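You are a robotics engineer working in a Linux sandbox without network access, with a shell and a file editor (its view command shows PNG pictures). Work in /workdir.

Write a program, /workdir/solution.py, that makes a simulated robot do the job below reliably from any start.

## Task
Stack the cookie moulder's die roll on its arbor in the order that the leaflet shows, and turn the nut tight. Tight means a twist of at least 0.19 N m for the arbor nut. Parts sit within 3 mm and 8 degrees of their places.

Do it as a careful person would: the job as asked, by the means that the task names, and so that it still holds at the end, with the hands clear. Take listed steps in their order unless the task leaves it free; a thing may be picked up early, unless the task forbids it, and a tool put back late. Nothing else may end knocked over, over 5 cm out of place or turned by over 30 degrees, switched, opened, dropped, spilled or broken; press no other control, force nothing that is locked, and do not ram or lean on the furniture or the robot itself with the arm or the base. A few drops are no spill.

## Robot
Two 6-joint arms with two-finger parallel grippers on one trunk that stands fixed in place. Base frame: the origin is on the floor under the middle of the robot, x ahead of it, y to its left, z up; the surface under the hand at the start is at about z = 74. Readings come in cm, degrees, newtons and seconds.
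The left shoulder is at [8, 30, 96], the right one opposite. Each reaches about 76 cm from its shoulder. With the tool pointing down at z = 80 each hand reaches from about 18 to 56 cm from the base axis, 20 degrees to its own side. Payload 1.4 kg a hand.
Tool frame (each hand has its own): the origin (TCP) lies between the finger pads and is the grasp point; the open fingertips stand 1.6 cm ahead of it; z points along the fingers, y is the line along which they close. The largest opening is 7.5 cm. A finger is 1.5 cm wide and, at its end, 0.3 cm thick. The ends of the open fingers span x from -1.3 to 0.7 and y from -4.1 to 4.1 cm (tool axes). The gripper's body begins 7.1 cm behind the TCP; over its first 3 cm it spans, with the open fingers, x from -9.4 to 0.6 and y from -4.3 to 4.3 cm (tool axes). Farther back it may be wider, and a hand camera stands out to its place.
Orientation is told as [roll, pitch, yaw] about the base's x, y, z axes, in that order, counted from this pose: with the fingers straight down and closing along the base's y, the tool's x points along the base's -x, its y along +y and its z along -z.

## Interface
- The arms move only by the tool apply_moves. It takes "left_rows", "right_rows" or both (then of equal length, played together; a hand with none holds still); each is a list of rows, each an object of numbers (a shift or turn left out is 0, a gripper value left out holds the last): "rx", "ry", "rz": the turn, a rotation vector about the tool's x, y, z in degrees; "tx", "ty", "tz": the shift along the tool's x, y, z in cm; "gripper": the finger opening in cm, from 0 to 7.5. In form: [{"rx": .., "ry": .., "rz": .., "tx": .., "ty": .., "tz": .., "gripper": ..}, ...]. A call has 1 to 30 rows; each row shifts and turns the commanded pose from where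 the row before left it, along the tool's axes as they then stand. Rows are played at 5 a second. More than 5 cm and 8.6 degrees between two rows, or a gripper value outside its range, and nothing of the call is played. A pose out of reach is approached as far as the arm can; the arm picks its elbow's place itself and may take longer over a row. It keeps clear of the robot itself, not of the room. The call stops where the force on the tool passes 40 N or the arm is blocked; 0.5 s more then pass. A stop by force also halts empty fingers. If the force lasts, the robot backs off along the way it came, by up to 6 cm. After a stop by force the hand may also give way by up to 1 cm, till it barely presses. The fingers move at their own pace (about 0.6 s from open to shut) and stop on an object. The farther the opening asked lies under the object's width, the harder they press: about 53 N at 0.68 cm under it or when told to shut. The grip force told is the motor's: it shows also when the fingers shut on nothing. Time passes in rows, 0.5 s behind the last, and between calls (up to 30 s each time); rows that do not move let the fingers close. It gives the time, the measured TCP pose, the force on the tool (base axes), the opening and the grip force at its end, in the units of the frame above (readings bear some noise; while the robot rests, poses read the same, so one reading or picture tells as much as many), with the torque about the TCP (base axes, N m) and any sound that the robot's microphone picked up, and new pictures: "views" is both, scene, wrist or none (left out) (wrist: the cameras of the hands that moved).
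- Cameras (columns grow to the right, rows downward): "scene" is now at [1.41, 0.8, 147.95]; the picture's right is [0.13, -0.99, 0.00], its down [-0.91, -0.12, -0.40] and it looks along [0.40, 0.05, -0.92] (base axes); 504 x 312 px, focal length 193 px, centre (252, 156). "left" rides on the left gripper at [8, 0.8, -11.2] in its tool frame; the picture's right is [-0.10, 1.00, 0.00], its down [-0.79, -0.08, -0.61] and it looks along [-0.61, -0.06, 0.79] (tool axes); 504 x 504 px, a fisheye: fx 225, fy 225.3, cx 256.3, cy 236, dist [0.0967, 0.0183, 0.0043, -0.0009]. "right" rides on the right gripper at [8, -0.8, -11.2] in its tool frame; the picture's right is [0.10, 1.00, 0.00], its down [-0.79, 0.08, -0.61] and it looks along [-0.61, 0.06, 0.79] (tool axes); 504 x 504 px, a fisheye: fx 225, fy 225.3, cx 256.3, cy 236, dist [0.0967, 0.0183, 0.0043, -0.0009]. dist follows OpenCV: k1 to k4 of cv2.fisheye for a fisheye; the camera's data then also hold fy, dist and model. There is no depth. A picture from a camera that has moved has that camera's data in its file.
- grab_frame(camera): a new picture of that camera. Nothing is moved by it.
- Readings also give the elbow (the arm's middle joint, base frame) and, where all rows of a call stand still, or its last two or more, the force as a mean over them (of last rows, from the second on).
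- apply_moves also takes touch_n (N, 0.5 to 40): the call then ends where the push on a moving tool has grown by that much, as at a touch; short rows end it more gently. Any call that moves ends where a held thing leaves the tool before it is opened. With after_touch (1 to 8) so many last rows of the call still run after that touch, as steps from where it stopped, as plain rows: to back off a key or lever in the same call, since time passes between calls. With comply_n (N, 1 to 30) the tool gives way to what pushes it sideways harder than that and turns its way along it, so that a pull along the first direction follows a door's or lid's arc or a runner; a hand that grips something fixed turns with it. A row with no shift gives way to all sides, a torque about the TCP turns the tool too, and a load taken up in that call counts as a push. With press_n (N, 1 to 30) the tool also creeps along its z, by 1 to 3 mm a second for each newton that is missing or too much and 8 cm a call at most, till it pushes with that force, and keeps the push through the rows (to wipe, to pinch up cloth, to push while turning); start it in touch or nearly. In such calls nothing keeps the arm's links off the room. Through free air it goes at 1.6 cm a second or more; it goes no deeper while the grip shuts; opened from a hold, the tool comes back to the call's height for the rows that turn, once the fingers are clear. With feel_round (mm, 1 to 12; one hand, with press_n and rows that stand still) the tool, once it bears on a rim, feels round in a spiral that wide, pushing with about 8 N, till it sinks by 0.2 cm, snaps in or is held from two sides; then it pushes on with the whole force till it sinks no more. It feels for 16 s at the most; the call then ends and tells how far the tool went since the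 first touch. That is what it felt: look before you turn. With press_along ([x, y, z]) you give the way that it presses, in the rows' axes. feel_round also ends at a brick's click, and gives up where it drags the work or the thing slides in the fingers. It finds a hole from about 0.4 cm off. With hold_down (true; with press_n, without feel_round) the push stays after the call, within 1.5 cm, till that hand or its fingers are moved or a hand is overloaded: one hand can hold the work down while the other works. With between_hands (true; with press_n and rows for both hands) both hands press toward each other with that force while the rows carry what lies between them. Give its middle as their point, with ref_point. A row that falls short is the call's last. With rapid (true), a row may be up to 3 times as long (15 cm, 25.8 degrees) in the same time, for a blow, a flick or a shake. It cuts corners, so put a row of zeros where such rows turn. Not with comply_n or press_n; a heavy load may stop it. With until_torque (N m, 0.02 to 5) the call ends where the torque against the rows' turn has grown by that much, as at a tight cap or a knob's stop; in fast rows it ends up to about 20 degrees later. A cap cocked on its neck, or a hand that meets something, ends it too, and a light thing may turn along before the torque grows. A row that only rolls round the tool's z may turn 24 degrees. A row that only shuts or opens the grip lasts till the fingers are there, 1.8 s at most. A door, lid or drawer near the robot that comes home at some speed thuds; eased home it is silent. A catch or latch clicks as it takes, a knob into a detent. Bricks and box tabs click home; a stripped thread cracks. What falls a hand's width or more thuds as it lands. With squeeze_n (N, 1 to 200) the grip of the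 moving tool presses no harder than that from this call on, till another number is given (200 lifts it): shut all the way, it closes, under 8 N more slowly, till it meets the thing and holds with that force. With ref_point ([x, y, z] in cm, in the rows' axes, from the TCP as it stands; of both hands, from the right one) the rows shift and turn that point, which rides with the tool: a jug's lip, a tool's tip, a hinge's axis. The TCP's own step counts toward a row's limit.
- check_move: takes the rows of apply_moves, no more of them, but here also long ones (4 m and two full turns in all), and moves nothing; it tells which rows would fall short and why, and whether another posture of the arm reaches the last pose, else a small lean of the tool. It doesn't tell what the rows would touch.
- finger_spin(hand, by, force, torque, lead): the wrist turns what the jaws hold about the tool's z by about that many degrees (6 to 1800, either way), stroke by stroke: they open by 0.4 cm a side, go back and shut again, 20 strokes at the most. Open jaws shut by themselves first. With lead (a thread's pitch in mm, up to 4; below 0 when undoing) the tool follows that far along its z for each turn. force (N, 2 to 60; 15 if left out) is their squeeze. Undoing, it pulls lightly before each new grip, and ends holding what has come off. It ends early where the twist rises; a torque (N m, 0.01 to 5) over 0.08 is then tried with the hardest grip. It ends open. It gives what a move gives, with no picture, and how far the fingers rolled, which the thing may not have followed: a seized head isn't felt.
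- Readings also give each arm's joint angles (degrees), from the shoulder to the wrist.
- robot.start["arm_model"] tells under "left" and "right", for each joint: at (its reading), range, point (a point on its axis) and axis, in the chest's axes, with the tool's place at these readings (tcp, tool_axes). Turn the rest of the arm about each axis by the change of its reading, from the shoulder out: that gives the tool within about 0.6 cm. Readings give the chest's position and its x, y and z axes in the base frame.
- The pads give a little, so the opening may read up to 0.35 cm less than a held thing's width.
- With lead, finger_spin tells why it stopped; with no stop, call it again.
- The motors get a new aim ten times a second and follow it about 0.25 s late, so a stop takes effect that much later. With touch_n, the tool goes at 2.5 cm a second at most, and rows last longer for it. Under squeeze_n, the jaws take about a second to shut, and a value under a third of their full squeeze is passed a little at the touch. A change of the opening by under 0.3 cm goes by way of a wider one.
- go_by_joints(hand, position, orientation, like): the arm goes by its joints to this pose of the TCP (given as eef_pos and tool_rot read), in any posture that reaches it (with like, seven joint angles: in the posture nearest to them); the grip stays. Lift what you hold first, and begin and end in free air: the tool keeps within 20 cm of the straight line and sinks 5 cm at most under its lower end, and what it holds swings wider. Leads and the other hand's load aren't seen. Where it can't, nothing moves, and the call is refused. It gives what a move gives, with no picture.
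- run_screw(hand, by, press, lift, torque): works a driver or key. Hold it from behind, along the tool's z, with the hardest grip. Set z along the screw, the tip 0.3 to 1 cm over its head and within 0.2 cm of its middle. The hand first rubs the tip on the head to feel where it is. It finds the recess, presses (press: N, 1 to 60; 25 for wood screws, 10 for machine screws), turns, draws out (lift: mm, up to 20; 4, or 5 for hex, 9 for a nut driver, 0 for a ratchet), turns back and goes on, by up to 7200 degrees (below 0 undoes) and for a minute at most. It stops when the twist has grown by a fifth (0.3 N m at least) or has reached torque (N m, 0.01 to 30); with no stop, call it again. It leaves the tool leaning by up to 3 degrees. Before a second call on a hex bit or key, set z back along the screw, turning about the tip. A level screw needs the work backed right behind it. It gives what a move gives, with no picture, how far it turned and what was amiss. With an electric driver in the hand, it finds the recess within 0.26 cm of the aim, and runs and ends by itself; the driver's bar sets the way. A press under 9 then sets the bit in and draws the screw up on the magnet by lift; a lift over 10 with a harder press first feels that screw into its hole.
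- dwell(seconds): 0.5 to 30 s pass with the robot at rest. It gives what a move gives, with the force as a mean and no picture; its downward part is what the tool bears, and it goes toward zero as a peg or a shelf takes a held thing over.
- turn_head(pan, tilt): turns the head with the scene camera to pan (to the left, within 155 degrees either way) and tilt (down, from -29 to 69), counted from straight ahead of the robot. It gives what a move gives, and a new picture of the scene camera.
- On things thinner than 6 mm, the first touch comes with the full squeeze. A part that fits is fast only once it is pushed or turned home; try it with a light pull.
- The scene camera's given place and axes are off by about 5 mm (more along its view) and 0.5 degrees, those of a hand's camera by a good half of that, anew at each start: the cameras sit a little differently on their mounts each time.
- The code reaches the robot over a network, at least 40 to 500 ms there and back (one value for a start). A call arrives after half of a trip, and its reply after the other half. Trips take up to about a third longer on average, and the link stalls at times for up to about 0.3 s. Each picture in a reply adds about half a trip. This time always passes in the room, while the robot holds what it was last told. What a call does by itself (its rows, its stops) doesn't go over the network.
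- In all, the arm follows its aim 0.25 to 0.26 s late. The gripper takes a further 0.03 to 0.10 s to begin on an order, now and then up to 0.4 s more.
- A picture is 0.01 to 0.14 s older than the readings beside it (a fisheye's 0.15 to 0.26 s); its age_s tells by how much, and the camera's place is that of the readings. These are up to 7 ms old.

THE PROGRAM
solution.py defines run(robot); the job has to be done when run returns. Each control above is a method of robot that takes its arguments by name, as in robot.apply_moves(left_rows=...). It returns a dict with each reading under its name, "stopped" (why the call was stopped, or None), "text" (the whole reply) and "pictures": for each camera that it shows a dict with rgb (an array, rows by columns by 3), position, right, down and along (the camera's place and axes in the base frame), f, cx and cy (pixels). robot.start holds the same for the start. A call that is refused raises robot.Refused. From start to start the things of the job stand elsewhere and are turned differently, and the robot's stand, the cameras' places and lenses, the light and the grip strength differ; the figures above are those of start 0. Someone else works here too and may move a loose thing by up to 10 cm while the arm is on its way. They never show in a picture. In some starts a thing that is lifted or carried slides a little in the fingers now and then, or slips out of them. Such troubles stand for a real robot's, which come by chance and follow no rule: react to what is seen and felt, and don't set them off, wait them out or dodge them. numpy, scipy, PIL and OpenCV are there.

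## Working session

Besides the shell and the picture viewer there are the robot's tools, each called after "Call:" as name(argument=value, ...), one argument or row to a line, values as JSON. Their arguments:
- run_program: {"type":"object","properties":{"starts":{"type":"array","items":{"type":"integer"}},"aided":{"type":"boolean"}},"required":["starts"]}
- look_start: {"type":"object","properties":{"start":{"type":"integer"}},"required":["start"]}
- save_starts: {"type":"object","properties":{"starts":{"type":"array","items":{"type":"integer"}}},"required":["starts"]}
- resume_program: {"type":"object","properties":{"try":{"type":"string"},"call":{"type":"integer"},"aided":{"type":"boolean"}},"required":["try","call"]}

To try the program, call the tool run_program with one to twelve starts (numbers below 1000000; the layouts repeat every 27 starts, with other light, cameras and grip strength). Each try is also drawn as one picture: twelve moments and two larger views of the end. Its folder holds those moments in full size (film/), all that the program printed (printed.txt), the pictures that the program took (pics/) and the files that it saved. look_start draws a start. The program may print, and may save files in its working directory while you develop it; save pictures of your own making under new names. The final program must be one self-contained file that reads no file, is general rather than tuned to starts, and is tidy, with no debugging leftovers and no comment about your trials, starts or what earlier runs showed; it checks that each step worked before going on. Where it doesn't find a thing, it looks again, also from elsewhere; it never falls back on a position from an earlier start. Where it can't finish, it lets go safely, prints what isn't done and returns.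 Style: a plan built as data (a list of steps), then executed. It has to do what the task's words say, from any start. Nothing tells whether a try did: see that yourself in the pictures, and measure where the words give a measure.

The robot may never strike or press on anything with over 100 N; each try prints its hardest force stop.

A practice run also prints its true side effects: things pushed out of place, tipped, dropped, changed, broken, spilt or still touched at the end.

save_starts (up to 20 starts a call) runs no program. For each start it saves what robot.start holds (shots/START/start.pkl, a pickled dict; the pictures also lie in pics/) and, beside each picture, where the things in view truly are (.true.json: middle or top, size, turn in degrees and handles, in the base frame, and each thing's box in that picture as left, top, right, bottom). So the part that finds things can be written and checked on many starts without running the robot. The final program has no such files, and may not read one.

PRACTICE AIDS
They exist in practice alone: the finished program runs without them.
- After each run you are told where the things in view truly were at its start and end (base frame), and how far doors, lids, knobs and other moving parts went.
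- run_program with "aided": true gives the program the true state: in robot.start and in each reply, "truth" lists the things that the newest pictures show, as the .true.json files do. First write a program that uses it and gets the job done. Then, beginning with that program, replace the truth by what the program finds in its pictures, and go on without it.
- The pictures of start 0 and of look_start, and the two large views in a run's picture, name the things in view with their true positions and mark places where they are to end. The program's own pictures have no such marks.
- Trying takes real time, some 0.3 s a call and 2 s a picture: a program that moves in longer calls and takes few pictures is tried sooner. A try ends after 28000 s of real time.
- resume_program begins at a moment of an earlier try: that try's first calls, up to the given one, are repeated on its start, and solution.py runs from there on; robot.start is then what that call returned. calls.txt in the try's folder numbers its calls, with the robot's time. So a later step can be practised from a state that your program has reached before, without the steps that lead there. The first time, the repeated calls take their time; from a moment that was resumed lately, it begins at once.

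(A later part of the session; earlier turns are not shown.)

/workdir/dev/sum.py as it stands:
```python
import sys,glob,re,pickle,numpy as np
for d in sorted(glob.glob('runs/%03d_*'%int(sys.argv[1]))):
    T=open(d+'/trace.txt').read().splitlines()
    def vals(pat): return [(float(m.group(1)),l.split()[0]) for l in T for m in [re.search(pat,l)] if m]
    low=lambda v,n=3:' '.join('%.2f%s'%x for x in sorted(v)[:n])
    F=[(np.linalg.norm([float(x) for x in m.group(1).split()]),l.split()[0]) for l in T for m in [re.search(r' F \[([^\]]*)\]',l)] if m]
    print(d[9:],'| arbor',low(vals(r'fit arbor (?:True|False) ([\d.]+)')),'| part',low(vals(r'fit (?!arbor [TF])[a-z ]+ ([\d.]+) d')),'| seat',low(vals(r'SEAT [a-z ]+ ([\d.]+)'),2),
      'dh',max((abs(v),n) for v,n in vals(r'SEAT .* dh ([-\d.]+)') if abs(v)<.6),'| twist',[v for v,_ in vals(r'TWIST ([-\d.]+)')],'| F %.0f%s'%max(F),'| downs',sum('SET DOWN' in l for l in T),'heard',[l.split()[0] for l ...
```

Call:
run_program(
  starts=[437,443,439,440,441,444,446,447,448,450,451,454],
  aided=false,
)

```text
start 437: the program ran to its end; ended at 801 s after 351 calls; force stops 0; side effects: none; picture: runs/025_start437/film.png
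truly, at the start (base frame, cm): drive gear middle [42.3, 0.5, 74.8], turned 145.0 degrees; spacer middle [34.4, -14.2, 74.6], turned 170.0 degrees; blue die ring middle [51.4, 15.9, 75.5], turned 150.0 degrees; spacer middle [43.4, 22.3, 74.6], turned -74.0 degrees; white die ring middle [37.7, 13.7, 75.5], turned 174.0 degrees; spacer middle [57.9, -18.9, 74.6], turned -88.0 degrees; green die ring middle [33.5, 2.3, 75.5], turned 110.0 degrees; end collar middle [44.1, -9.3, 74.7], turned 180.0 degrees; arbor nut middle [59.2, -3.9, 75.0], turned 117.0 degrees; striped cookie middle [37.1, 36.1, 75.9], turned 115.0 degrees; jam cookie middle [43.7, 36.1, 75.8], turned -78.0 degrees; jam cookie middle [49.8, 36.1, 75.8], turned -39.0 degrees; cocoa cookie middle [36.9, 43.1, 75.8], turned -147.0 degrees; cocoa cookie middle [43.6, 43.2, 75.8], turned -169.0 degrees; cocoa cookie middle [50.2, 43.3, 75.8], turned 31.0 degrees; cookie board middle [50.0, 43.2, 74.5], turned -90.0 degrees
truly, at the end (base frame, cm): drive gear middle [52.0, 1.0, 77.0], turned 150.0 degrees; spacer middle [52.0, 1.0, 78.4], turned -165.0 degrees; blue die ring middle [52.0, 1.0, 80.5], turned 149.0 degrees; spacer middle [52.0, 1.0, 82.6], turned -70.0 degrees; white die ring middle [52.0, 1.0, 84.7], turned 152.0 degrees; spacer middle [52.0, 1.0, 86.8], turned -38.0 degrees; green die ring middle [52.0, 1.0, 88.9], turned 88.0 degrees; end collar middle [52.0, 1.0, 91.1], turned -162.0 degrees; arbor nut middle [52.0, 1.0, 92.9], turned 72.0 degrees; cocoa cookie middle [36.9, 43.1, 75.8], turned -147.0 degrees; cocoa cookie middle [36.9, 50.1, 75.8], turned 87.0 degrees; striped cookie middle [37.1, 36.1, 75.9], turned 115.0 degrees; cocoa cookie middle [43.6, 43.2, 75.8],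 turned -169.0 degrees; jam cookie middle [43.5, 50.2, 75.8], turned 31.0 degrees; jam cookie middle [43.7, 36.1, 75.8], turned -78.0 degrees; stop pin middle [56.0, 58.2, 84.8], turned 180.0 degrees
#351 800s The die roll is stacked and its nut is tight.

start 443: the program ran to its end; ended at 698 s after 349 calls; force stops 0; side effects: none; picture: runs/025_start443/film.png
truly, at the start (base frame, cm): drive gear middle [38.2, 3.7, 74.8], turned 120.0 degrees; spacer middle [63.2, -23.5, 74.6], turned 180.0 degrees; blue die ring middle [44.3, 13.8, 75.5], turned -180.0 degrees; spacer middle [44.8, -21.4, 74.6], turned -53.0 degrees; white die ring middle [49.7, 1.1, 75.5], turned 20.0 degrees; spacer middle [52.2, -23.0, 74.6], turned -130.0 degrees; green die ring middle [47.9, -11.1, 75.5], turned -109.0 degrees; end collar middle [38.6, -9.6, 74.7], turned -55.0 degrees; arbor nut middle [51.7, -29.7, 75.0], turned 162.0 degrees; cocoa cookie middle [41.9, 33.1, 75.8], turned -147.0 degrees; striped cookie middle [42.1, 26.1, 75.9], turned 115.0 degrees; cocoa cookie middle [48.6, 33.2, 75.8], turned -169.0 degrees; jam cookie middle [48.7, 26.1, 75.8], turned -78.0 degrees; cocoa cookie middle [41.9, 40.1, 75.8], turned 87.0 degrees; jam cookie middle [48.5, 40.2, 75.8], turned 31.0 degrees; jam cookie middle [54.8, 26.1, 75.8], turned -39.0 degrees
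truly, at the end (base frame, cm): drive gear middle [57.0, -9.0, 77.0], turned 90.0 degrees; spacer middle [57.0, -9.0, 78.4], turned -152.0 degrees; blue die ring middle [57.0, -9.0, 80.5], turned 148.0 degrees; spacer middle [57.0, -9.0, 86.8], turned -109.0 degrees; white die ring middle [57.0, -9.0, 84.7], turned 30.0 degrees; spacer middle [57.0, -9.0, 82.6], turned -175.0 degrees; green die ring middle [57.0, -9.0, 88.9], turned -87.0 degrees; end collar middle [57.1, -9.0, 91.1], turned -51.0 degrees; arbor nut middle [57.0, -9.0, 92.9], turned -179.0 degrees; cocoa cookie middle [41.9, 40.1, 75.8], turned 87.0 degrees; cocoa cookie middle [41.9, 33.1, 75.8], turned -147.0 degrees; jam cookie middle [48.5, 40.2, 75.8], turned 31.0 degrees; striped cookie middle [42.1, 26.1, 75.9], turned 115.0 degrees; stop pin middle [61.0, 48.2, 84.8], turned 180.0 degrees; cocoa cookie middle [48.6, 33.2, 75.8], turned -169.0 degrees; jam cookie middle [55.2, 40.4, 75.8], turned -73.0 degrees
#42 82s put on the part of panel 3: the spacer is not where it was
#349 698s The die roll is stacked and its nut is tight.

start 439: the program ran to its end; ended at 596 s after 297 calls; force stops 0; side effects: none; picture: runs/025_start439/film.png
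truly, at the start (base frame, cm): drive gear middle [39.2, 12.1, 74.8], turned 98.0 degrees; spacer middle [43.2, -14.6, 74.6], turned -178.0 degrees; blue die ring middle [33.1, -4.6, 75.5], turned 40.0 degrees; spacer middle [35.4, -21.6, 74.6], turned -67.0 degrees; white die ring middle [51.5, 14.6, 75.5], turned 116.0 degrees; spacer middle [55.8, -25.8, 74.6], turned 98.0 degrees; green die ring middle [38.7, 20.9, 75.5], turned -175.0 degrees; end collar middle [46.7, -21.4, 74.7], turned -105.0 degrees; arbor nut middle [27.7, -14.3, 75.0], turned -7.0 degrees; jam cookie middle [38.7, 31.1, 75.8], turned -78.0 degrees; jam cookie middle [44.8, 31.1, 75.8], turned -39.0 degrees; striped cookie middle [32.1, 31.1, 75.9], turned 115.0 degrees; cocoa cookie middle [38.6, 38.2, 75.8], turned -169.0 degrees; cocoa cookie middle [45.2, 38.3, 75.8], turned 31.0 degrees; cookie board middle [45.0, 38.2, 74.5], turned -90.0 degrees; cocoa cookie middle [31.9, 38.1, 75.8], turned -147.0 degrees
truly, at the end (base frame, cm): drive gear middle [47.0, -4.0, 77.0], turned 90.0 degrees; spacer middle [47.0, -3.9, 86.8], turned -132.0 degrees; blue die ring middle [47.0, -4.0, 80.5], turned 32.0 degrees; spacer middle [46.9, -4.0, 82.6], turned -53.0 degrees; white die ring middle [47.0, -4.0, 84.7], turned 89.0 degrees; spacer middle [47.0, -4.0, 78.4], turned 120.0 degrees; green die ring middle [47.0, -4.0, 88.9], turned 149.0 degrees; end collar middle [46.9, -4.0, 91.1], turned -83.0 degrees; arbor nut middle [47.0, -4.0, 92.9], turned -37.0 degrees; cocoa cookie middle [31.9, 45.1, 75.8], turned 87.0 degrees; cocoa cookie middle [31.9, 38.1, 75.8], turned -147.0 degrees; stop pin middle [51.0, 53.2, 84.8], turned 180.0 degrees; jam cookie middle [38.5, 45.2, 75.8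], turned 31.0 degrees; cocoa cookie middle [38.6, 38.2, 75.8], turned -169.0 degrees; striped cookie middle [32.1, 31.1, 75.9], turned 115.0 degrees; jam cookie middle [38.7, 31.1, 75.8], turned -78.0 degrees
#297 596s The die roll is stacked and its nut is tight.

start 440: the program ran to its end; ended at 689 s after 320 calls; force stops 0; side effects: none; picture: runs/025_start440/film.png
truly, at the start (base frame, cm): drive gear middle [31.8, -12.7, 74.8], turned -38.0 degrees; spacer middle [30.5, -20.5, 74.6], turned 88.0 degrees; blue die ring middle [55.5, 21.4, 75.5], turned -8.0 degrees; spacer middle [41.2, -13.7, 74.6], turned 179.0 degrees; white die ring middle [32.7, 14.9, 75.5], turned -138.0 degrees; spacer middle [57.0, -5.8, 74.6], turned -91.0 degrees; green die ring middle [35.2, 3.6, 75.5], turned -23.0 degrees; end collar middle [26.7, 0.6, 74.7], turned 109.0 degrees; arbor nut middle [51.4, -15.3, 75.0], turned -162.0 degrees; jam cookie middle [38.7, 36.1, 75.8], turned -78.0 degrees; jam cookie middle [44.8, 36.1, 75.8], turned -39.0 degrees; striped cookie middle [32.1, 36.1, 75.9], turned 115.0 degrees; striped cookie middle [51.4, 36.2, 75.9], turned 71.0 degrees; cocoa cookie middle [38.6, 43.2, 75.8], turned -169.0 degrees; cocoa cookie middle [45.2, 43.3, 75.8], turned 31.0 degrees; cookie board middle [45.0, 43.2, 74.5], turned -90.0 degrees
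truly, at the end (base frame, cm): drive gear middle [47.0, 1.0, 77.0], turned -30.0 degrees; spacer middle [47.0, 1.0, 82.6], turned 118.0 degrees; blue die ring middle [47.0, 1.0, 80.5], turned -29.0 degrees; white die ring middle [47.0, 1.0, 84.7], turned -150.0 degrees; spacer middle [47.0, 1.1, 86.8], turned -86.0 degrees; green die ring middle [47.0, 1.0, 88.9], turned -30.0 degrees; end collar middle [47.1, 1.0, 91.1], turned 65.0 degrees; arbor nut middle [47.0, 1.0, 92.9], turned -162.0 degrees; cocoa cookie middle [31.9, 43.1, 75.8], turned -147.0 degrees; cocoa cookie middle [31.9, 50.1, 75.8], turned 87.0 degrees; striped cookie middle [32.1, 36.1, 75.9], turned 115.0 degrees; cocoa cookie middle [38.6, 43.2, 75.8], turned -169.0 degrees; jam cookie middle [38.5, 50.2, 75.8], turned 31.0 degrees; jam cookie middle [38.7, 36.1, 75.8], turned -78.0 degrees; stop pin middle [51.0, 58.2, 84.8], turned 180.0 degrees; cocoa cookie middle [45.2, 43.3, 75.8], turned 31.0 degrees
#320 689s The die roll is stacked and its nut is tight.

start 441: the program ran to its end; ended at 772 s after 318 calls; force stops 1, the hardest at 40 N; side effects: none; picture: runs/025_start441/film.png
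truly, at the start (base frame, cm): drive gear middle [29.6, -4.5, 74.8], turned 101.0 degrees; spacer middle [36.7, -13.6, 74.6], turned 139.0 degrees; blue die ring middle [29.2, 21.6, 75.5], turned -6.0 degrees; spacer middle [49.5, 13.3, 74.6], turned 102.0 degrees; white die ring middle [44.3, 25.9, 75.5], turned 26.0 degrees; spacer middle [49.7, -6.3, 74.6], turned 174.0 degrees; green die ring middle [30.2, 7.1, 75.5], turned -18.0 degrees; end collar middle [42.0, -4.0, 74.7], turned 117.0 degrees; arbor nut middle [37.7, 11.0, 75.0], turned 161.0 degrees; jam cookie middle [38.7, 41.1, 75.8], turned -78.0 degrees; jam cookie middle [44.8, 41.1, 75.8], turned -39.0 degrees; striped cookie middle [32.1, 41.1, 75.9], turned 115.0 degrees; striped cookie middle [51.4, 41.2, 75.9], turned 71.0 degrees; cocoa cookie middle [38.6, 48.2, 75.8], turned -169.0 degrees; cocoa cookie middle [45.2, 48.3, 75.8], turned 31.0 degrees; cookie board middle [45.0, 48.2, 74.5], turned -90.0 degrees
truly, at the end (base frame, cm): drive gear middle [47.0, 6.0, 77.0], turned 150.0 degrees; blue die ring middle [47.0, 6.0, 80.5], turned 30.0 degrees; white die ring middle [47.0, 6.0, 84.7], turned 29.0 degrees; green die ring middle [47.0, 6.0, 88.9], turned 27.0 degrees; end collar middle [47.0, 6.0, 91.1], turned 123.0 degrees; arbor nut middle [47.0, 6.0, 92.9], turned 135.0 degrees; striped cookie middle [32.1, 41.1, 75.9], turned 115.0 degrees; cocoa cookie middle [31.9, 48.1, 75.8], turned -147.0 degrees; jam cookie middle [38.7, 41.1, 75.8], turned -78.0 degrees; cocoa cookie middle [38.6, 48.2, 75.8], turned -169.0 degrees; cocoa cookie middle [31.9, 55.1, 75.8], turned 87.0 degrees; jam cookie middle [38.5, 55.2, 75.8], turned 31.0 degrees; jam cookie middle [44.8, 41.1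, 75.8], turned -39.0 degrees; cocoa cookie middle [45.2, 48.3, 75.8], turned 31.0 degrees; cookie board middle [45.0, 48.2, 74.5], turned -90.0 degrees; stop pin middle [51.0, 63.2, 84.8], turned 180.0 degrees
#67 143s put on the part of panel 4: the left arm was stopped: stopped in row 7 (left hand): the held thing left the tool; the commanded pose is now the measure
#235 477s put on the part of panel 10: the left arm was stopped: stopped in row 7 (left hand): the held thing left the tool; the commanded pose is now the measu
#257 529s put on the part of panel 10: the left arm was stopped: stopped in row 12 (left hand): the force on the tool passed its limit at 40 N (the readings are
#318 772s The die roll is stacked and its nut is tight.

start 444: the program ran to its end; ended at 824 s after 352 calls; force stops 0; side effects: none; picture: runs/025_start444/film.png
truly, at the start (base frame, cm): drive gear middle [36.0, 12.1, 74.8], turned -102.0 degrees; spacer middle [41.4, -19.6, 74.6], turned -67.0 degrees; blue die ring middle [31.5, 25.1, 75.5], turned -20.0 degrees; spacer middle [52.0, -10.5, 74.6], turned -46.0 degrees; white die ring middle [50.1, 12.3, 75.5], turned 129.0 degrees; spacer middle [44.5, -8.7, 74.6], turned -108.0 degrees; green die ring middle [43.0, 26.9, 75.5], turned 113.0 degrees; end collar middle [30.3, -4.1, 74.7], turned -153.0 degrees; arbor nut middle [34.2, -11.9, 75.0], turned 127.0 degrees; jam cookie middle [38.7, 36.1, 75.8], turned -78.0 degrees; jam cookie middle [44.8, 36.1, 75.8], turned -39.0 degrees; striped cookie middle [32.1, 36.1, 75.9], turned 115.0 degrees; striped cookie middle [51.4, 36.2, 75.9], turned 71.0 degrees; cocoa cookie middle [38.6, 43.2, 75.8], turned -169.0 degrees; cocoa cookie middle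 [45.2, 43.3, 75.8], turned 31.0 degrees; cookie board middle [45.0, 43.2, 74.5], turned -90.0 degrees
truly, at the end (base frame, cm): drive gear middle [47.0, 1.0, 77.0], turned -89.0 degrees; blue die ring middle [47.0, 1.0, 80.5], turned -31.0 degrees; spacer middle [47.0, 1.0, 86.8], turned -30.0 degrees; white die ring middle [47.0, 1.0, 84.7], turned 90.0 degrees; green die ring middle [47.0, 1.0, 88.9], turned 86.0 degrees; end collar middle [47.1, 1.0, 91.1], turned -136.0 degrees; arbor nut middle [47.0, 1.0, 92.9], turned 147.0 degrees; cocoa cookie middle [31.9, 43.1, 75.8], turned -147.0 degrees; cocoa cookie middle [31.9, 50.1, 75.8], turned 87.0 degrees; striped cookie middle [32.1, 36.1, 75.9], turned 115.0 degrees; cocoa cookie middle [38.6, 43.2, 75.8], turned -169.0 degrees; jam cookie middle [38.5, 50.2, 75.8], turned 31.0 degrees; jam cookie middle [38.7, 36.1, 75.8], turned -78.0 degrees; stop pin middle [51.0, 58.2, 84.8], turned 180.0 degrees; cocoa cookie middle [45.2, 43.3, 75.8], turned 31.0 degrees; jam cookie middle [45.2, 50.4, 75.8], turned -73.0 degrees
#126 245s put on the part of panel 6: the white die ring is not where it was
#142 282s put on the part of panel 6: the left arm was stopped: stopped in row 12 (left hand): the held thing left the tool; the commanded pose is now the measu
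#352 824s The die roll is stacked and its nut is tight.

start 446: the program ran to its end; ended at 744 s after 318 calls; force stops 0; side effects: none; picture: runs/025_start446/film.png
truly, at the start (base frame, cm): drive gear middle [55.3, -5.2, 74.8], turned 174.0 degrees; spacer middle [46.5, -10.0, 74.6], turned -113.0 degrees; blue die ring middle [47.3, 22.2, 75.5], turned 169.0 degrees; spacer middle [33.4, -9.9, 74.6], turned -37.0 degrees; white die ring middle [42.3, 13.7, 75.5], turned -72.0 degrees; spacer middle [33.0, -0.1, 74.6], turned -42.0 degrees; green die ring middle [57.4, 18.0, 75.5], turned -30.0 degrees; end collar middle [42.9, 1.8, 74.7], turned -110.0 degrees; arbor nut middle [38.7, 23.7, 75.0], turned 75.0 degrees; striped cookie middle [37.1, 41.1, 75.9], turned 115.0 degrees; jam cookie middle [43.7, 41.1, 75.8], turned -78.0 degrees; jam cookie middle [49.8, 41.1, 75.8], turned -39.0 degrees; cocoa cookie middle [36.9, 48.1, 75.8], turned -147.0 degrees; cocoa cookie middle [43.6, 48.2, 75.8], turned -169.0 degrees; striped cookie middle [56.4, 41.2, 75.9], turned 71.0 degrees; cocoa cookie middle [50.2, 48.3, 75.8], turned 31.0 degrees
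truly, at the end (base frame, cm): drive gear middle [52.0, 6.0, 77.0], turned 150.0 degrees; spacer middle [52.0, 6.0, 86.8], turned -98.0 degrees; blue die ring middle [52.0, 6.0, 80.5], turned 90.0 degrees; white die ring middle [52.0, 6.0, 84.7], turned -90.0 degrees; green die ring middle [52.0, 6.0, 88.9], turned -30.0 degrees; end collar middle [52.0, 6.0, 91.1], turned -135.0 degrees; arbor nut middle [52.0, 6.0, 92.9], turned 77.0 degrees; cocoa cookie middle [36.9, 48.1, 75.8], turned -147.0 degrees; striped cookie middle [37.1, 41.1, 75.9], turned 115.0 degrees; cocoa cookie middle [36.9, 55.1, 75.8], turned 87.0 degrees; cocoa cookie middle [43.6, 48.2, 75.8], turned -169.0 degrees; jam cookie middle [43.7, 41.1, 75.8], turned -78.0 degrees; jam cookie middle [43.5, 55.2, 75.8], turned 31.0 degrees; jam cookie middle [49.8, 41.1, 75.8], turned -39.0 degrees; cocoa cookie middle [50.2, 48.3, 75.8], turned 31.0 degrees; cookie board middle [50.0, 48.2, 74.5], turned -90.0 degrees
#318 744s The die roll is stacked and its nut is tight.

start 447: the program ran to its end; ended at 718 s after 324 calls; force stops 0; side effects: none; picture: runs/025_start447/film.png
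truly, at the start (base frame, cm): drive gear middle [32.2, 18.8, 74.8], turned -22.0 degrees; spacer middle [32.1, -13.7, 74.6], turned -70.0 degrees; blue die ring middle [52.8, 14.2, 75.5], turned 140.0 degrees; spacer middle [44.6, -11.0, 74.6], turned -115.0 degrees; white die ring middle [36.3, 7.9, 75.5], turned -15.0 degrees; spacer middle [37.4, -3.8, 74.6], turned 22.0 degrees; green die ring middle [41.7, 22.3, 75.5], turned 49.0 degrees; end collar middle [29.6, -2.8, 74.7], turned -77.0 degrees; arbor nut middle [28.9, -22.2, 75.0], turned 103.0 degrees; jam cookie middle [38.7, 36.1, 75.8], turned -78.0 degrees; jam cookie middle [44.8, 36.1, 75.8], turned -39.0 degrees; striped cookie middle [32.1, 36.1, 75.9], turned 115.0 degrees; striped cookie middle [51.4, 36.2, 75.9], turned 71.0 degrees; cocoa cookie middle [38.6, 43.2, 75.8], turned -169.0 degrees; cocoa cookie middle [45.2, 43.3, 75.8], turned 31.0 degrees; cocoa cookie middle [31.9, 43.1, 75.8], turned -147.0 degrees
truly, at the end (base frame, cm): drive gear middle [47.0, 1.0, 77.0], turned -30.0 degrees; spacer middle [47.0, 1.0, 82.6], turned -47.0 degrees; blue die ring middle [47.0, 1.0, 80.5], turned 152.0 degrees; white die ring middle [47.0, 1.0, 84.7], turned -30.0 degrees; spacer middle [47.0, 1.0, 86.8], turned 22.0 degrees; green die ring middle [47.0, 1.0, 88.9], turned 32.0 degrees; end collar middle [47.1, 1.0, 91.1], turned -48.0 degrees; arbor nut middle [47.0, 1.0, 92.9], turned 143.0 degrees; cocoa cookie middle [31.9, 43.1, 75.8], turned -147.0 degrees; cocoa cookie middle [31.9, 50.1, 75.8], turned 87.0 degrees; striped cookie middle [32.1, 36.1, 75.9], turned 115.0 degrees; cocoa cookie middle [38.6, 43.2, 75.8], turned -169.0 degrees; jam cookie middle [38.5, 50.2, 75.8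], turned 31.0 degrees; jam cookie middle [38.7, 36.1, 75.8], turned -78.0 degrees; stop pin middle [51.0, 58.2, 84.8], turned 180.0 degrees; cocoa cookie middle [45.2, 43.3, 75.8], turned 31.0 degrees
#69 145s put on the part of panel 4: the blue die ring is not where it was
#324 718s The die roll is stacked and its nut is tight.

start 448: the program ran to its end; ended at 762 s after 363 calls; force stops 0; side effects: none; picture: runs/025_start448/film.png
truly, at the start (base frame, cm): drive gear middle [34.1, 7.5, 74.8], turned 153.0 degrees; spacer middle [48.3, -12.3, 74.6], turned 81.0 degrees; blue die ring middle [34.6, 16.6, 75.5], turned 158.0 degrees; spacer middle [60.4, 4.6, 74.6], turned 17.0 degrees; white die ring middle [42.9, 3.0, 75.5], turned -104.0 degrees; spacer middle [58.9, -2.5, 74.6], turned 175.0 degrees; green die ring middle [45.3, 16.9, 75.5], turned 112.0 degrees; end collar middle [40.2, -5.9, 74.7], turned 124.0 degrees; arbor nut middle [56.3, 15.3, 75.0], turned 62.0 degrees; striped cookie middle [37.1, 41.1, 75.9], turned 115.0 degrees; jam cookie middle [43.7, 41.1, 75.8], turned -78.0 degrees; jam cookie middle [49.8, 41.1, 75.8], turned -39.0 degrees; cocoa cookie middle [36.9, 48.1, 75.8], turned -147.0 degrees; cocoa cookie middle [43.6, 48.2, 75.8], turned -169.0 degrees; striped cookie middle [56.4, 41.2, 75.9], turned 71.0 degrees; cocoa cookie middle [50.2, 48.3, 75.8], turned 31.0 degrees
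truly, at the end (base frame, cm): drive gear middle [52.0, 6.0, 77.0], turned -150.0 degrees; spacer middle [52.0, 6.0, 82.6], turned 106.0 degrees; blue die ring middle [52.0, 6.0, 80.5], turned 150.0 degrees; white die ring middle [52.0, 6.0, 84.7], turned -92.0 degrees; spacer middle [52.0, 6.0, 86.8], turned -176.0 degrees; green die ring middle [52.0, 6.0, 88.9], turned 93.0 degrees; end collar middle [52.0, 6.0, 91.1], turned 145.0 degrees; arbor nut middle [52.0, 6.0, 92.9], turned 85.0 degrees; cocoa cookie middle [36.9, 48.1, 75.8], turned -147.0 degrees; striped cookie middle [37.1, 41.1, 75.9], turned 115.0 degrees; cocoa cookie middle [36.9, 55.1, 75.8], turned 87.0 degrees; cocoa cookie middle [43.6, 48.2, 75.8], turned -169.0 degrees; jam cookie middle [43.7, 41.1, 75.8], turned -78.0 degrees; jam cookie middle [43.5, 55.2, 75.8], turned 31.0 degrees; jam cookie middle [49.8, 41.1, 75.8], turned -39.0 degrees; cocoa cookie middle [50.2, 48.3, 75.8], turned 31.0 degrees
#16 37s free the parts that the stack would wall in: the spacer is not where it was
#363 762s The die roll is stacked and its nut is tight.

start 450: the program ran to its end; ended at 627 s after 315 calls; force stops 0; side effects: none; picture: runs/025_start450/film.png
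truly, at the start (base frame, cm): drive gear middle [50.4, 21.4, 74.8], turned 135.0 degrees; spacer middle [33.5, -14.5, 74.6], turned 153.0 degrees; blue die ring middle [47.7, 10.1, 75.5], turned -7.0 degrees; spacer middle [54.6, -12.8, 74.6], turned 46.0 degrees; white die ring middle [45.4, -14.2, 75.5], turned -103.0 degrees; spacer middle [56.3, 4.9, 74.6], turned -59.0 degrees; green die ring middle [34.7, -0.2, 75.5], turned 91.0 degrees; end collar middle [41.3, -23.3, 74.7], turned -172.0 degrees; arbor nut middle [37.6, -8.2, 75.0], turned -10.0 degrees; jam cookie middle [38.7, 31.1, 75.8], turned -78.0 degrees; jam cookie middle [44.8, 31.1, 75.8], turned -39.0 degrees; striped cookie middle [32.1, 31.1, 75.9], turned 115.0 degrees; cocoa cookie middle [38.6, 38.2, 75.8], turned -169.0 degrees; cocoa cookie middle [45.2, 38.3, 75.8], turned 31.0 degrees; cookie board middle [45.0, 38.2, 74.5], turned -90.0 degrees; cocoa cookie middle [31.9, 38.1, 75.8], turned -147.0 degrees
truly, at the end (base frame, cm): drive gear middle [47.0, -4.0, 77.0], turned 90.0 degrees; spacer middle [47.0, -4.0, 82.6], turned 153.0 degrees; blue die ring middle [47.0, -4.0, 80.5], turned -30.0 degrees; spacer middle [47.0, -3.9, 86.8], turned 60.0 degrees; white die ring middle [47.0, -4.0, 84.7], turned -90.0 degrees; spacer middle [46.9, -4.0, 78.4], turned -93.0 degrees; green die ring middle [47.0, -4.0, 88.9], turned 30.0 degrees; end collar middle [47.0, -4.0, 91.1], turned -149.0 degrees; arbor nut middle [47.0, -4.0, 92.9], turned -11.0 degrees; cocoa cookie middle [31.9, 45.1, 75.8], turned 87.0 degrees; cocoa cookie middle [31.9, 38.1, 75.8], turned -147.0 degrees; stop pin middle [51.0, 53.2, 84.8], turned 180.0 degrees; jam cookie middle [38.5, 45.2, 75.8],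 turned 31.0 degrees; cocoa cookie middle [38.6, 38.2, 75.8], turned -169.0 degrees; striped cookie middle [32.1, 31.1, 75.9], turned 115.0 degrees; jam cookie middle [38.7, 31.1, 75.8], turned -78.0 degrees
#135 225s put on the part of panel 6: the right arm was stopped: stopped in row 7 (right hand): the held thing left the tool; the commanded pose is now the meas
#315 627s The die roll is stacked and its nut is tight.

start 451: the program ran to its end; ended at 624 s after 309 calls; force stops 0; side effects: none; picture: runs/025_start451/film.png
truly, at the start (base frame, cm): drive gear middle [30.7, 16.1, 74.8], turned 20.0 degrees; spacer middle [39.9, -9.7, 74.6], turned 149.0 degrees; blue die ring middle [31.7, 1.3, 75.5], turned -59.0 degrees; spacer middle [42.2, 5.2, 74.6], turned 92.0 degrees; white die ring middle [39.7, 21.3, 75.5], turned -158.0 degrees; spacer middle [43.7, -19.5, 74.6], turned -127.0 degrees; green die ring middle [50.4, 10.9, 75.5], turned -68.0 degrees; end collar middle [31.4, -22.8, 74.7], turned 120.0 degrees; arbor nut middle [50.8, -24.0, 75.0], turned 139.0 degrees; jam cookie middle [38.7, 31.1, 75.8], turned -78.0 degrees; jam cookie middle [44.8, 31.1, 75.8], turned -39.0 degrees; striped cookie middle [32.1, 31.1, 75.9], turned 115.0 degrees; cocoa cookie middle [38.6, 38.2, 75.8], turned -169.0 degrees; cocoa cookie middle [45.2, 38.3, 75.8], turned 31.0 degrees; cookie board middle [45.0, 38.2, 74.5], turned -90.0 degrees; cocoa cookie middle [31.9, 38.1, 75.8], turned -147.0 degrees
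truly, at the end (base frame, cm): drive gear middle [47.0, -4.0, 77.0], turned -30.0 degrees; spacer middle [47.0, -4.0, 82.6], turned 155.0 degrees; blue die ring middle [47.0, -4.0, 80.5], turned -90.0 degrees; spacer middle [47.0, -4.1, 86.8], turned 82.0 degrees; white die ring middle [47.0, -4.0, 84.7], turned -148.0 degrees; spacer middle [47.0, -4.0, 78.4], turned -106.0 degrees; green die ring middle [47.0, -4.0, 88.9], turned -33.0 degrees; end collar middle [47.0, -4.0, 91.1], turned 97.0 degrees; arbor nut middle [47.0, -4.0, 92.9], turned 164.0 degrees; cocoa cookie middle [31.9, 45.1, 75.8], turned 87.0 degrees; cocoa cookie middle [31.9, 38.1, 75.8], turned -147.0 degrees; stop pin middle [51.0, 53.2, 84.8], turned 180.0 degrees; jam cookie middle [38.5, 45.2, 75.8], turned 31.0 degrees; cocoa cookie middle [38.6, 38.2, 75.8], turned -169.0 degrees; striped cookie middle [32.1, 31.1, 75.9], turned 115.0 degrees; jam cookie middle [38.7, 31.1, 75.8], turned -78.0 degrees
#309 624s The die roll is stacked and its nut is tight.

start 454: the program ran to its end; ended at 633 s after 306 calls; force stops 0; side effects: none; picture: runs/025_start454/film.png
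truly, at the start (base frame, cm): drive gear middle [34.4, 16.3, 74.8], turned 90.0 degrees; spacer middle [34.8, 2.3, 74.6], turned -11.0 degrees; blue die ring middle [53.0, 14.4, 75.5], turned -135.0 degrees; spacer middle [38.7, -10.0, 74.6], turned -13.0 degrees; white die ring middle [51.9, -13.0, 75.5], turned -143.0 degrees; spacer middle [52.9, -23.4, 74.6], turned -125.0 degrees; green die ring middle [42.5, 13.7, 75.5], turned 115.0 degrees; end collar middle [30.3, -22.2, 74.7], turned 37.0 degrees; arbor nut middle [41.5, 5.0, 75.0], turned -47.0 degrees; jam cookie middle [38.7, 31.1, 75.8], turned -78.0 degrees; jam cookie middle [44.8, 31.1, 75.8], turned -39.0 degrees; striped cookie middle [32.1, 31.1, 75.9], turned 115.0 degrees; cocoa cookie middle [38.6, 38.2, 75.8], turned -169.0 degrees; cocoa cookie middle [45.2, 38.3, 75.8], turned 31.0 degrees; cookie board middle [45.0, 38.2, 74.5], turned -90.0 degrees; cocoa cookie middle [31.9, 38.1, 75.8], turned -147.0 degrees
truly, at the end (base frame, cm): drive gear middle [47.0, -4.0, 77.0], turned 90.0 degrees; blue die ring middle [47.0, -4.0, 80.5], turned -151.0 degrees; spacer middle [47.0, -4.0, 86.8], turned -13.0 degrees; white die ring middle [47.0, -4.0, 84.7], turned 150.0 degrees; spacer middle [47.0, -4.0, 82.6], turned -104.0 degrees; green die ring middle [47.0, -4.0, 88.9], turned 91.0 degrees; end collar middle [47.0, -4.0, 91.1], turned 16.0 degrees; arbor nut middle [47.0, -4.0, 92.9], turned -63.0 degrees; cocoa cookie middle [31.9, 45.1, 75.8], turned 87.0 degrees; cocoa cookie middle [31.9, 38.1, 75.8], turned -147.0 degrees; stop pin middle [51.0, 53.2, 84.8], turned 180.0 degrees; jam cookie middle [38.5, 45.2, 75.8], turned 31.0 degrees; cocoa cookie middle [38.6, 38.2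, 75.8], turned -169.0 degrees; striped cookie middle [32.1, 31.1, 75.9], turned 115.0 degrees; jam cookie middle [38.7, 31.1, 75.8], turned -78.0 degrees; jam cookie middle [45.2, 45.4, 75.8], turned -73.0 degrees
#306 633s The die roll is stacked and its nut is tight.
```

```bash
cd /workdir && ls && sed -n '1,5p' runs/025_start441/trace.txt | cut -c1-200 && grep -n "" runs/025_start441/trace.txt | wc -l && python3 dev/sum.py 25
```

```text
dev
pics
runs
shots
solution.py
src
src_run019
src_run021
start0
v
#0 0s STEP 0 take the hands out of the head's view
#2 3s   glide 1 [40.2 29.6 98.5] err [ 0.   -0.04 -0.32] [ 0.   0.3 -0.1] F [-4.8  0.5 -3.1] w 7.49
#3 8s   sweep left 2 [ 27.   44.7 103.6] err [-0.07  0.02 -0.15] F [3.  0.9 2.3] w 7.49
#5 11s   glide 1 [ 39.8 -30.4  98.5] err [ 0.03 -0.11 -0.31] [ 0.   0.3 -0.1] F [1.2 1.  0.2] w 7.49
#6 15s   sweep right 2 [ 27.  -44.7 103.9] err [-0.05  0.05  0.08] F [ 1.9 -0.1  1.8] w 7.49
415
start437 | arbor 0.58#55 0.64#115 0.66#42 | part 0.70#185 0.71#183 0.75#146 | seat 0.67#261 0.76#207 dh (0.22, '#115') | twist [0.41, 0.44] | F 12#317 | downs 1 heard []
start439 | arbor 0.62#237 0.65#168 0.67#222 | part 0.66#44 0.75#146 0.78#148 | seat 0.70#211 0.84#296 dh (0.2, '#296') | twist [0.44, 0.66] | F 14#265 | downs 0 heard []
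start440 | arbor 0.61#20 0.65#167 0.65#220 | part 0.57#158 0.62#160 0.66#169 | seat 0.68#183 0.70#231 dh (0.15, '#319') | twist [0.46, 0.58] | F 12#294 | downs 0 heard []
start441 | arbor 0.68#139 0.68#20 0.69#31 | part 0.71#139 0.75#192 0.77#160 | seat 0.69#180 0.72#225 dh (0.21, '#317') | twist [0.58, 0.57] | F 12#279 | downs 0 heard []
start443 | arbor 0.60#125 0.60#39 0.61#58 | part 0.46#42 0.57#116 0.59#51 | seat 0.76#200 0.77#247 dh (0.1, '#111') | twist [0.59, 0.47] | F 12#313 | downs 0 heard []
start444 | arbor 0.63#21 0.66#182 0.67#52 | part 0.13#126 0.56#185 0.59#187 | seat 0.73#208 0.83#258 dh (0.12, '#351') | twist [0.22, 0.34, 0.39] | F 11#295 | downs 0 heard []
start446 | arbor 0.50#47 0.50#47 0.53#22 | part 0.64#13 0.72#15 0.75#208 | seat 0.69#178 0.78#225 dh (0.16, '#317') | twist [0.41, 0.37] | F 12#297 | downs 0 heard []
start447 | arbor 0.64#62 0.67#181 0.70#66 | part 0.39#69 0.70#47 0.77#14 | seat 0.73#181 0.81#227 dh (0.16, '#323') | twist [0.25, 0.49, 0.51] | F 12#290 | downs 0 heard []
start448 | arbor 0.60#271 0.60#81 0.64#11 | part 0.36#16 0.58#204 0.63#14 | seat 0.77#225 0.77#271 dh (0.15, '#362') | twist [0.49, 0.83] | F 13#342 | downs 1 heard []
start450 | arbor 0.53#242 0.54#242 0.56#47 | part 0.60#40 0.66#38 0.69#170 | seat 0.75#67 0.81#35 dh (0.23, '#67') | twist [0.6, 0.44] | F 12#258 | downs 0 heard []
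start451 | arbor 0.60#66 0.61#51 0.62#175 | part 0.68#99 0.74#13 0.74#15 | seat 0.78#39 0.84#225 dh (0.13, '#66') | twist [0.52, 0.54] | F 13#199 | downs 0 heard []
start454 | arbor 0.50#81 0.51#81 0.59#69 | part 0.63#107 0.76#105 0.79#161 | seat 0.80#203 0.83#38 dh (0.28, '#65') | twist [0.32, 0.51] | F 13#266 | downs 0 heard []
```

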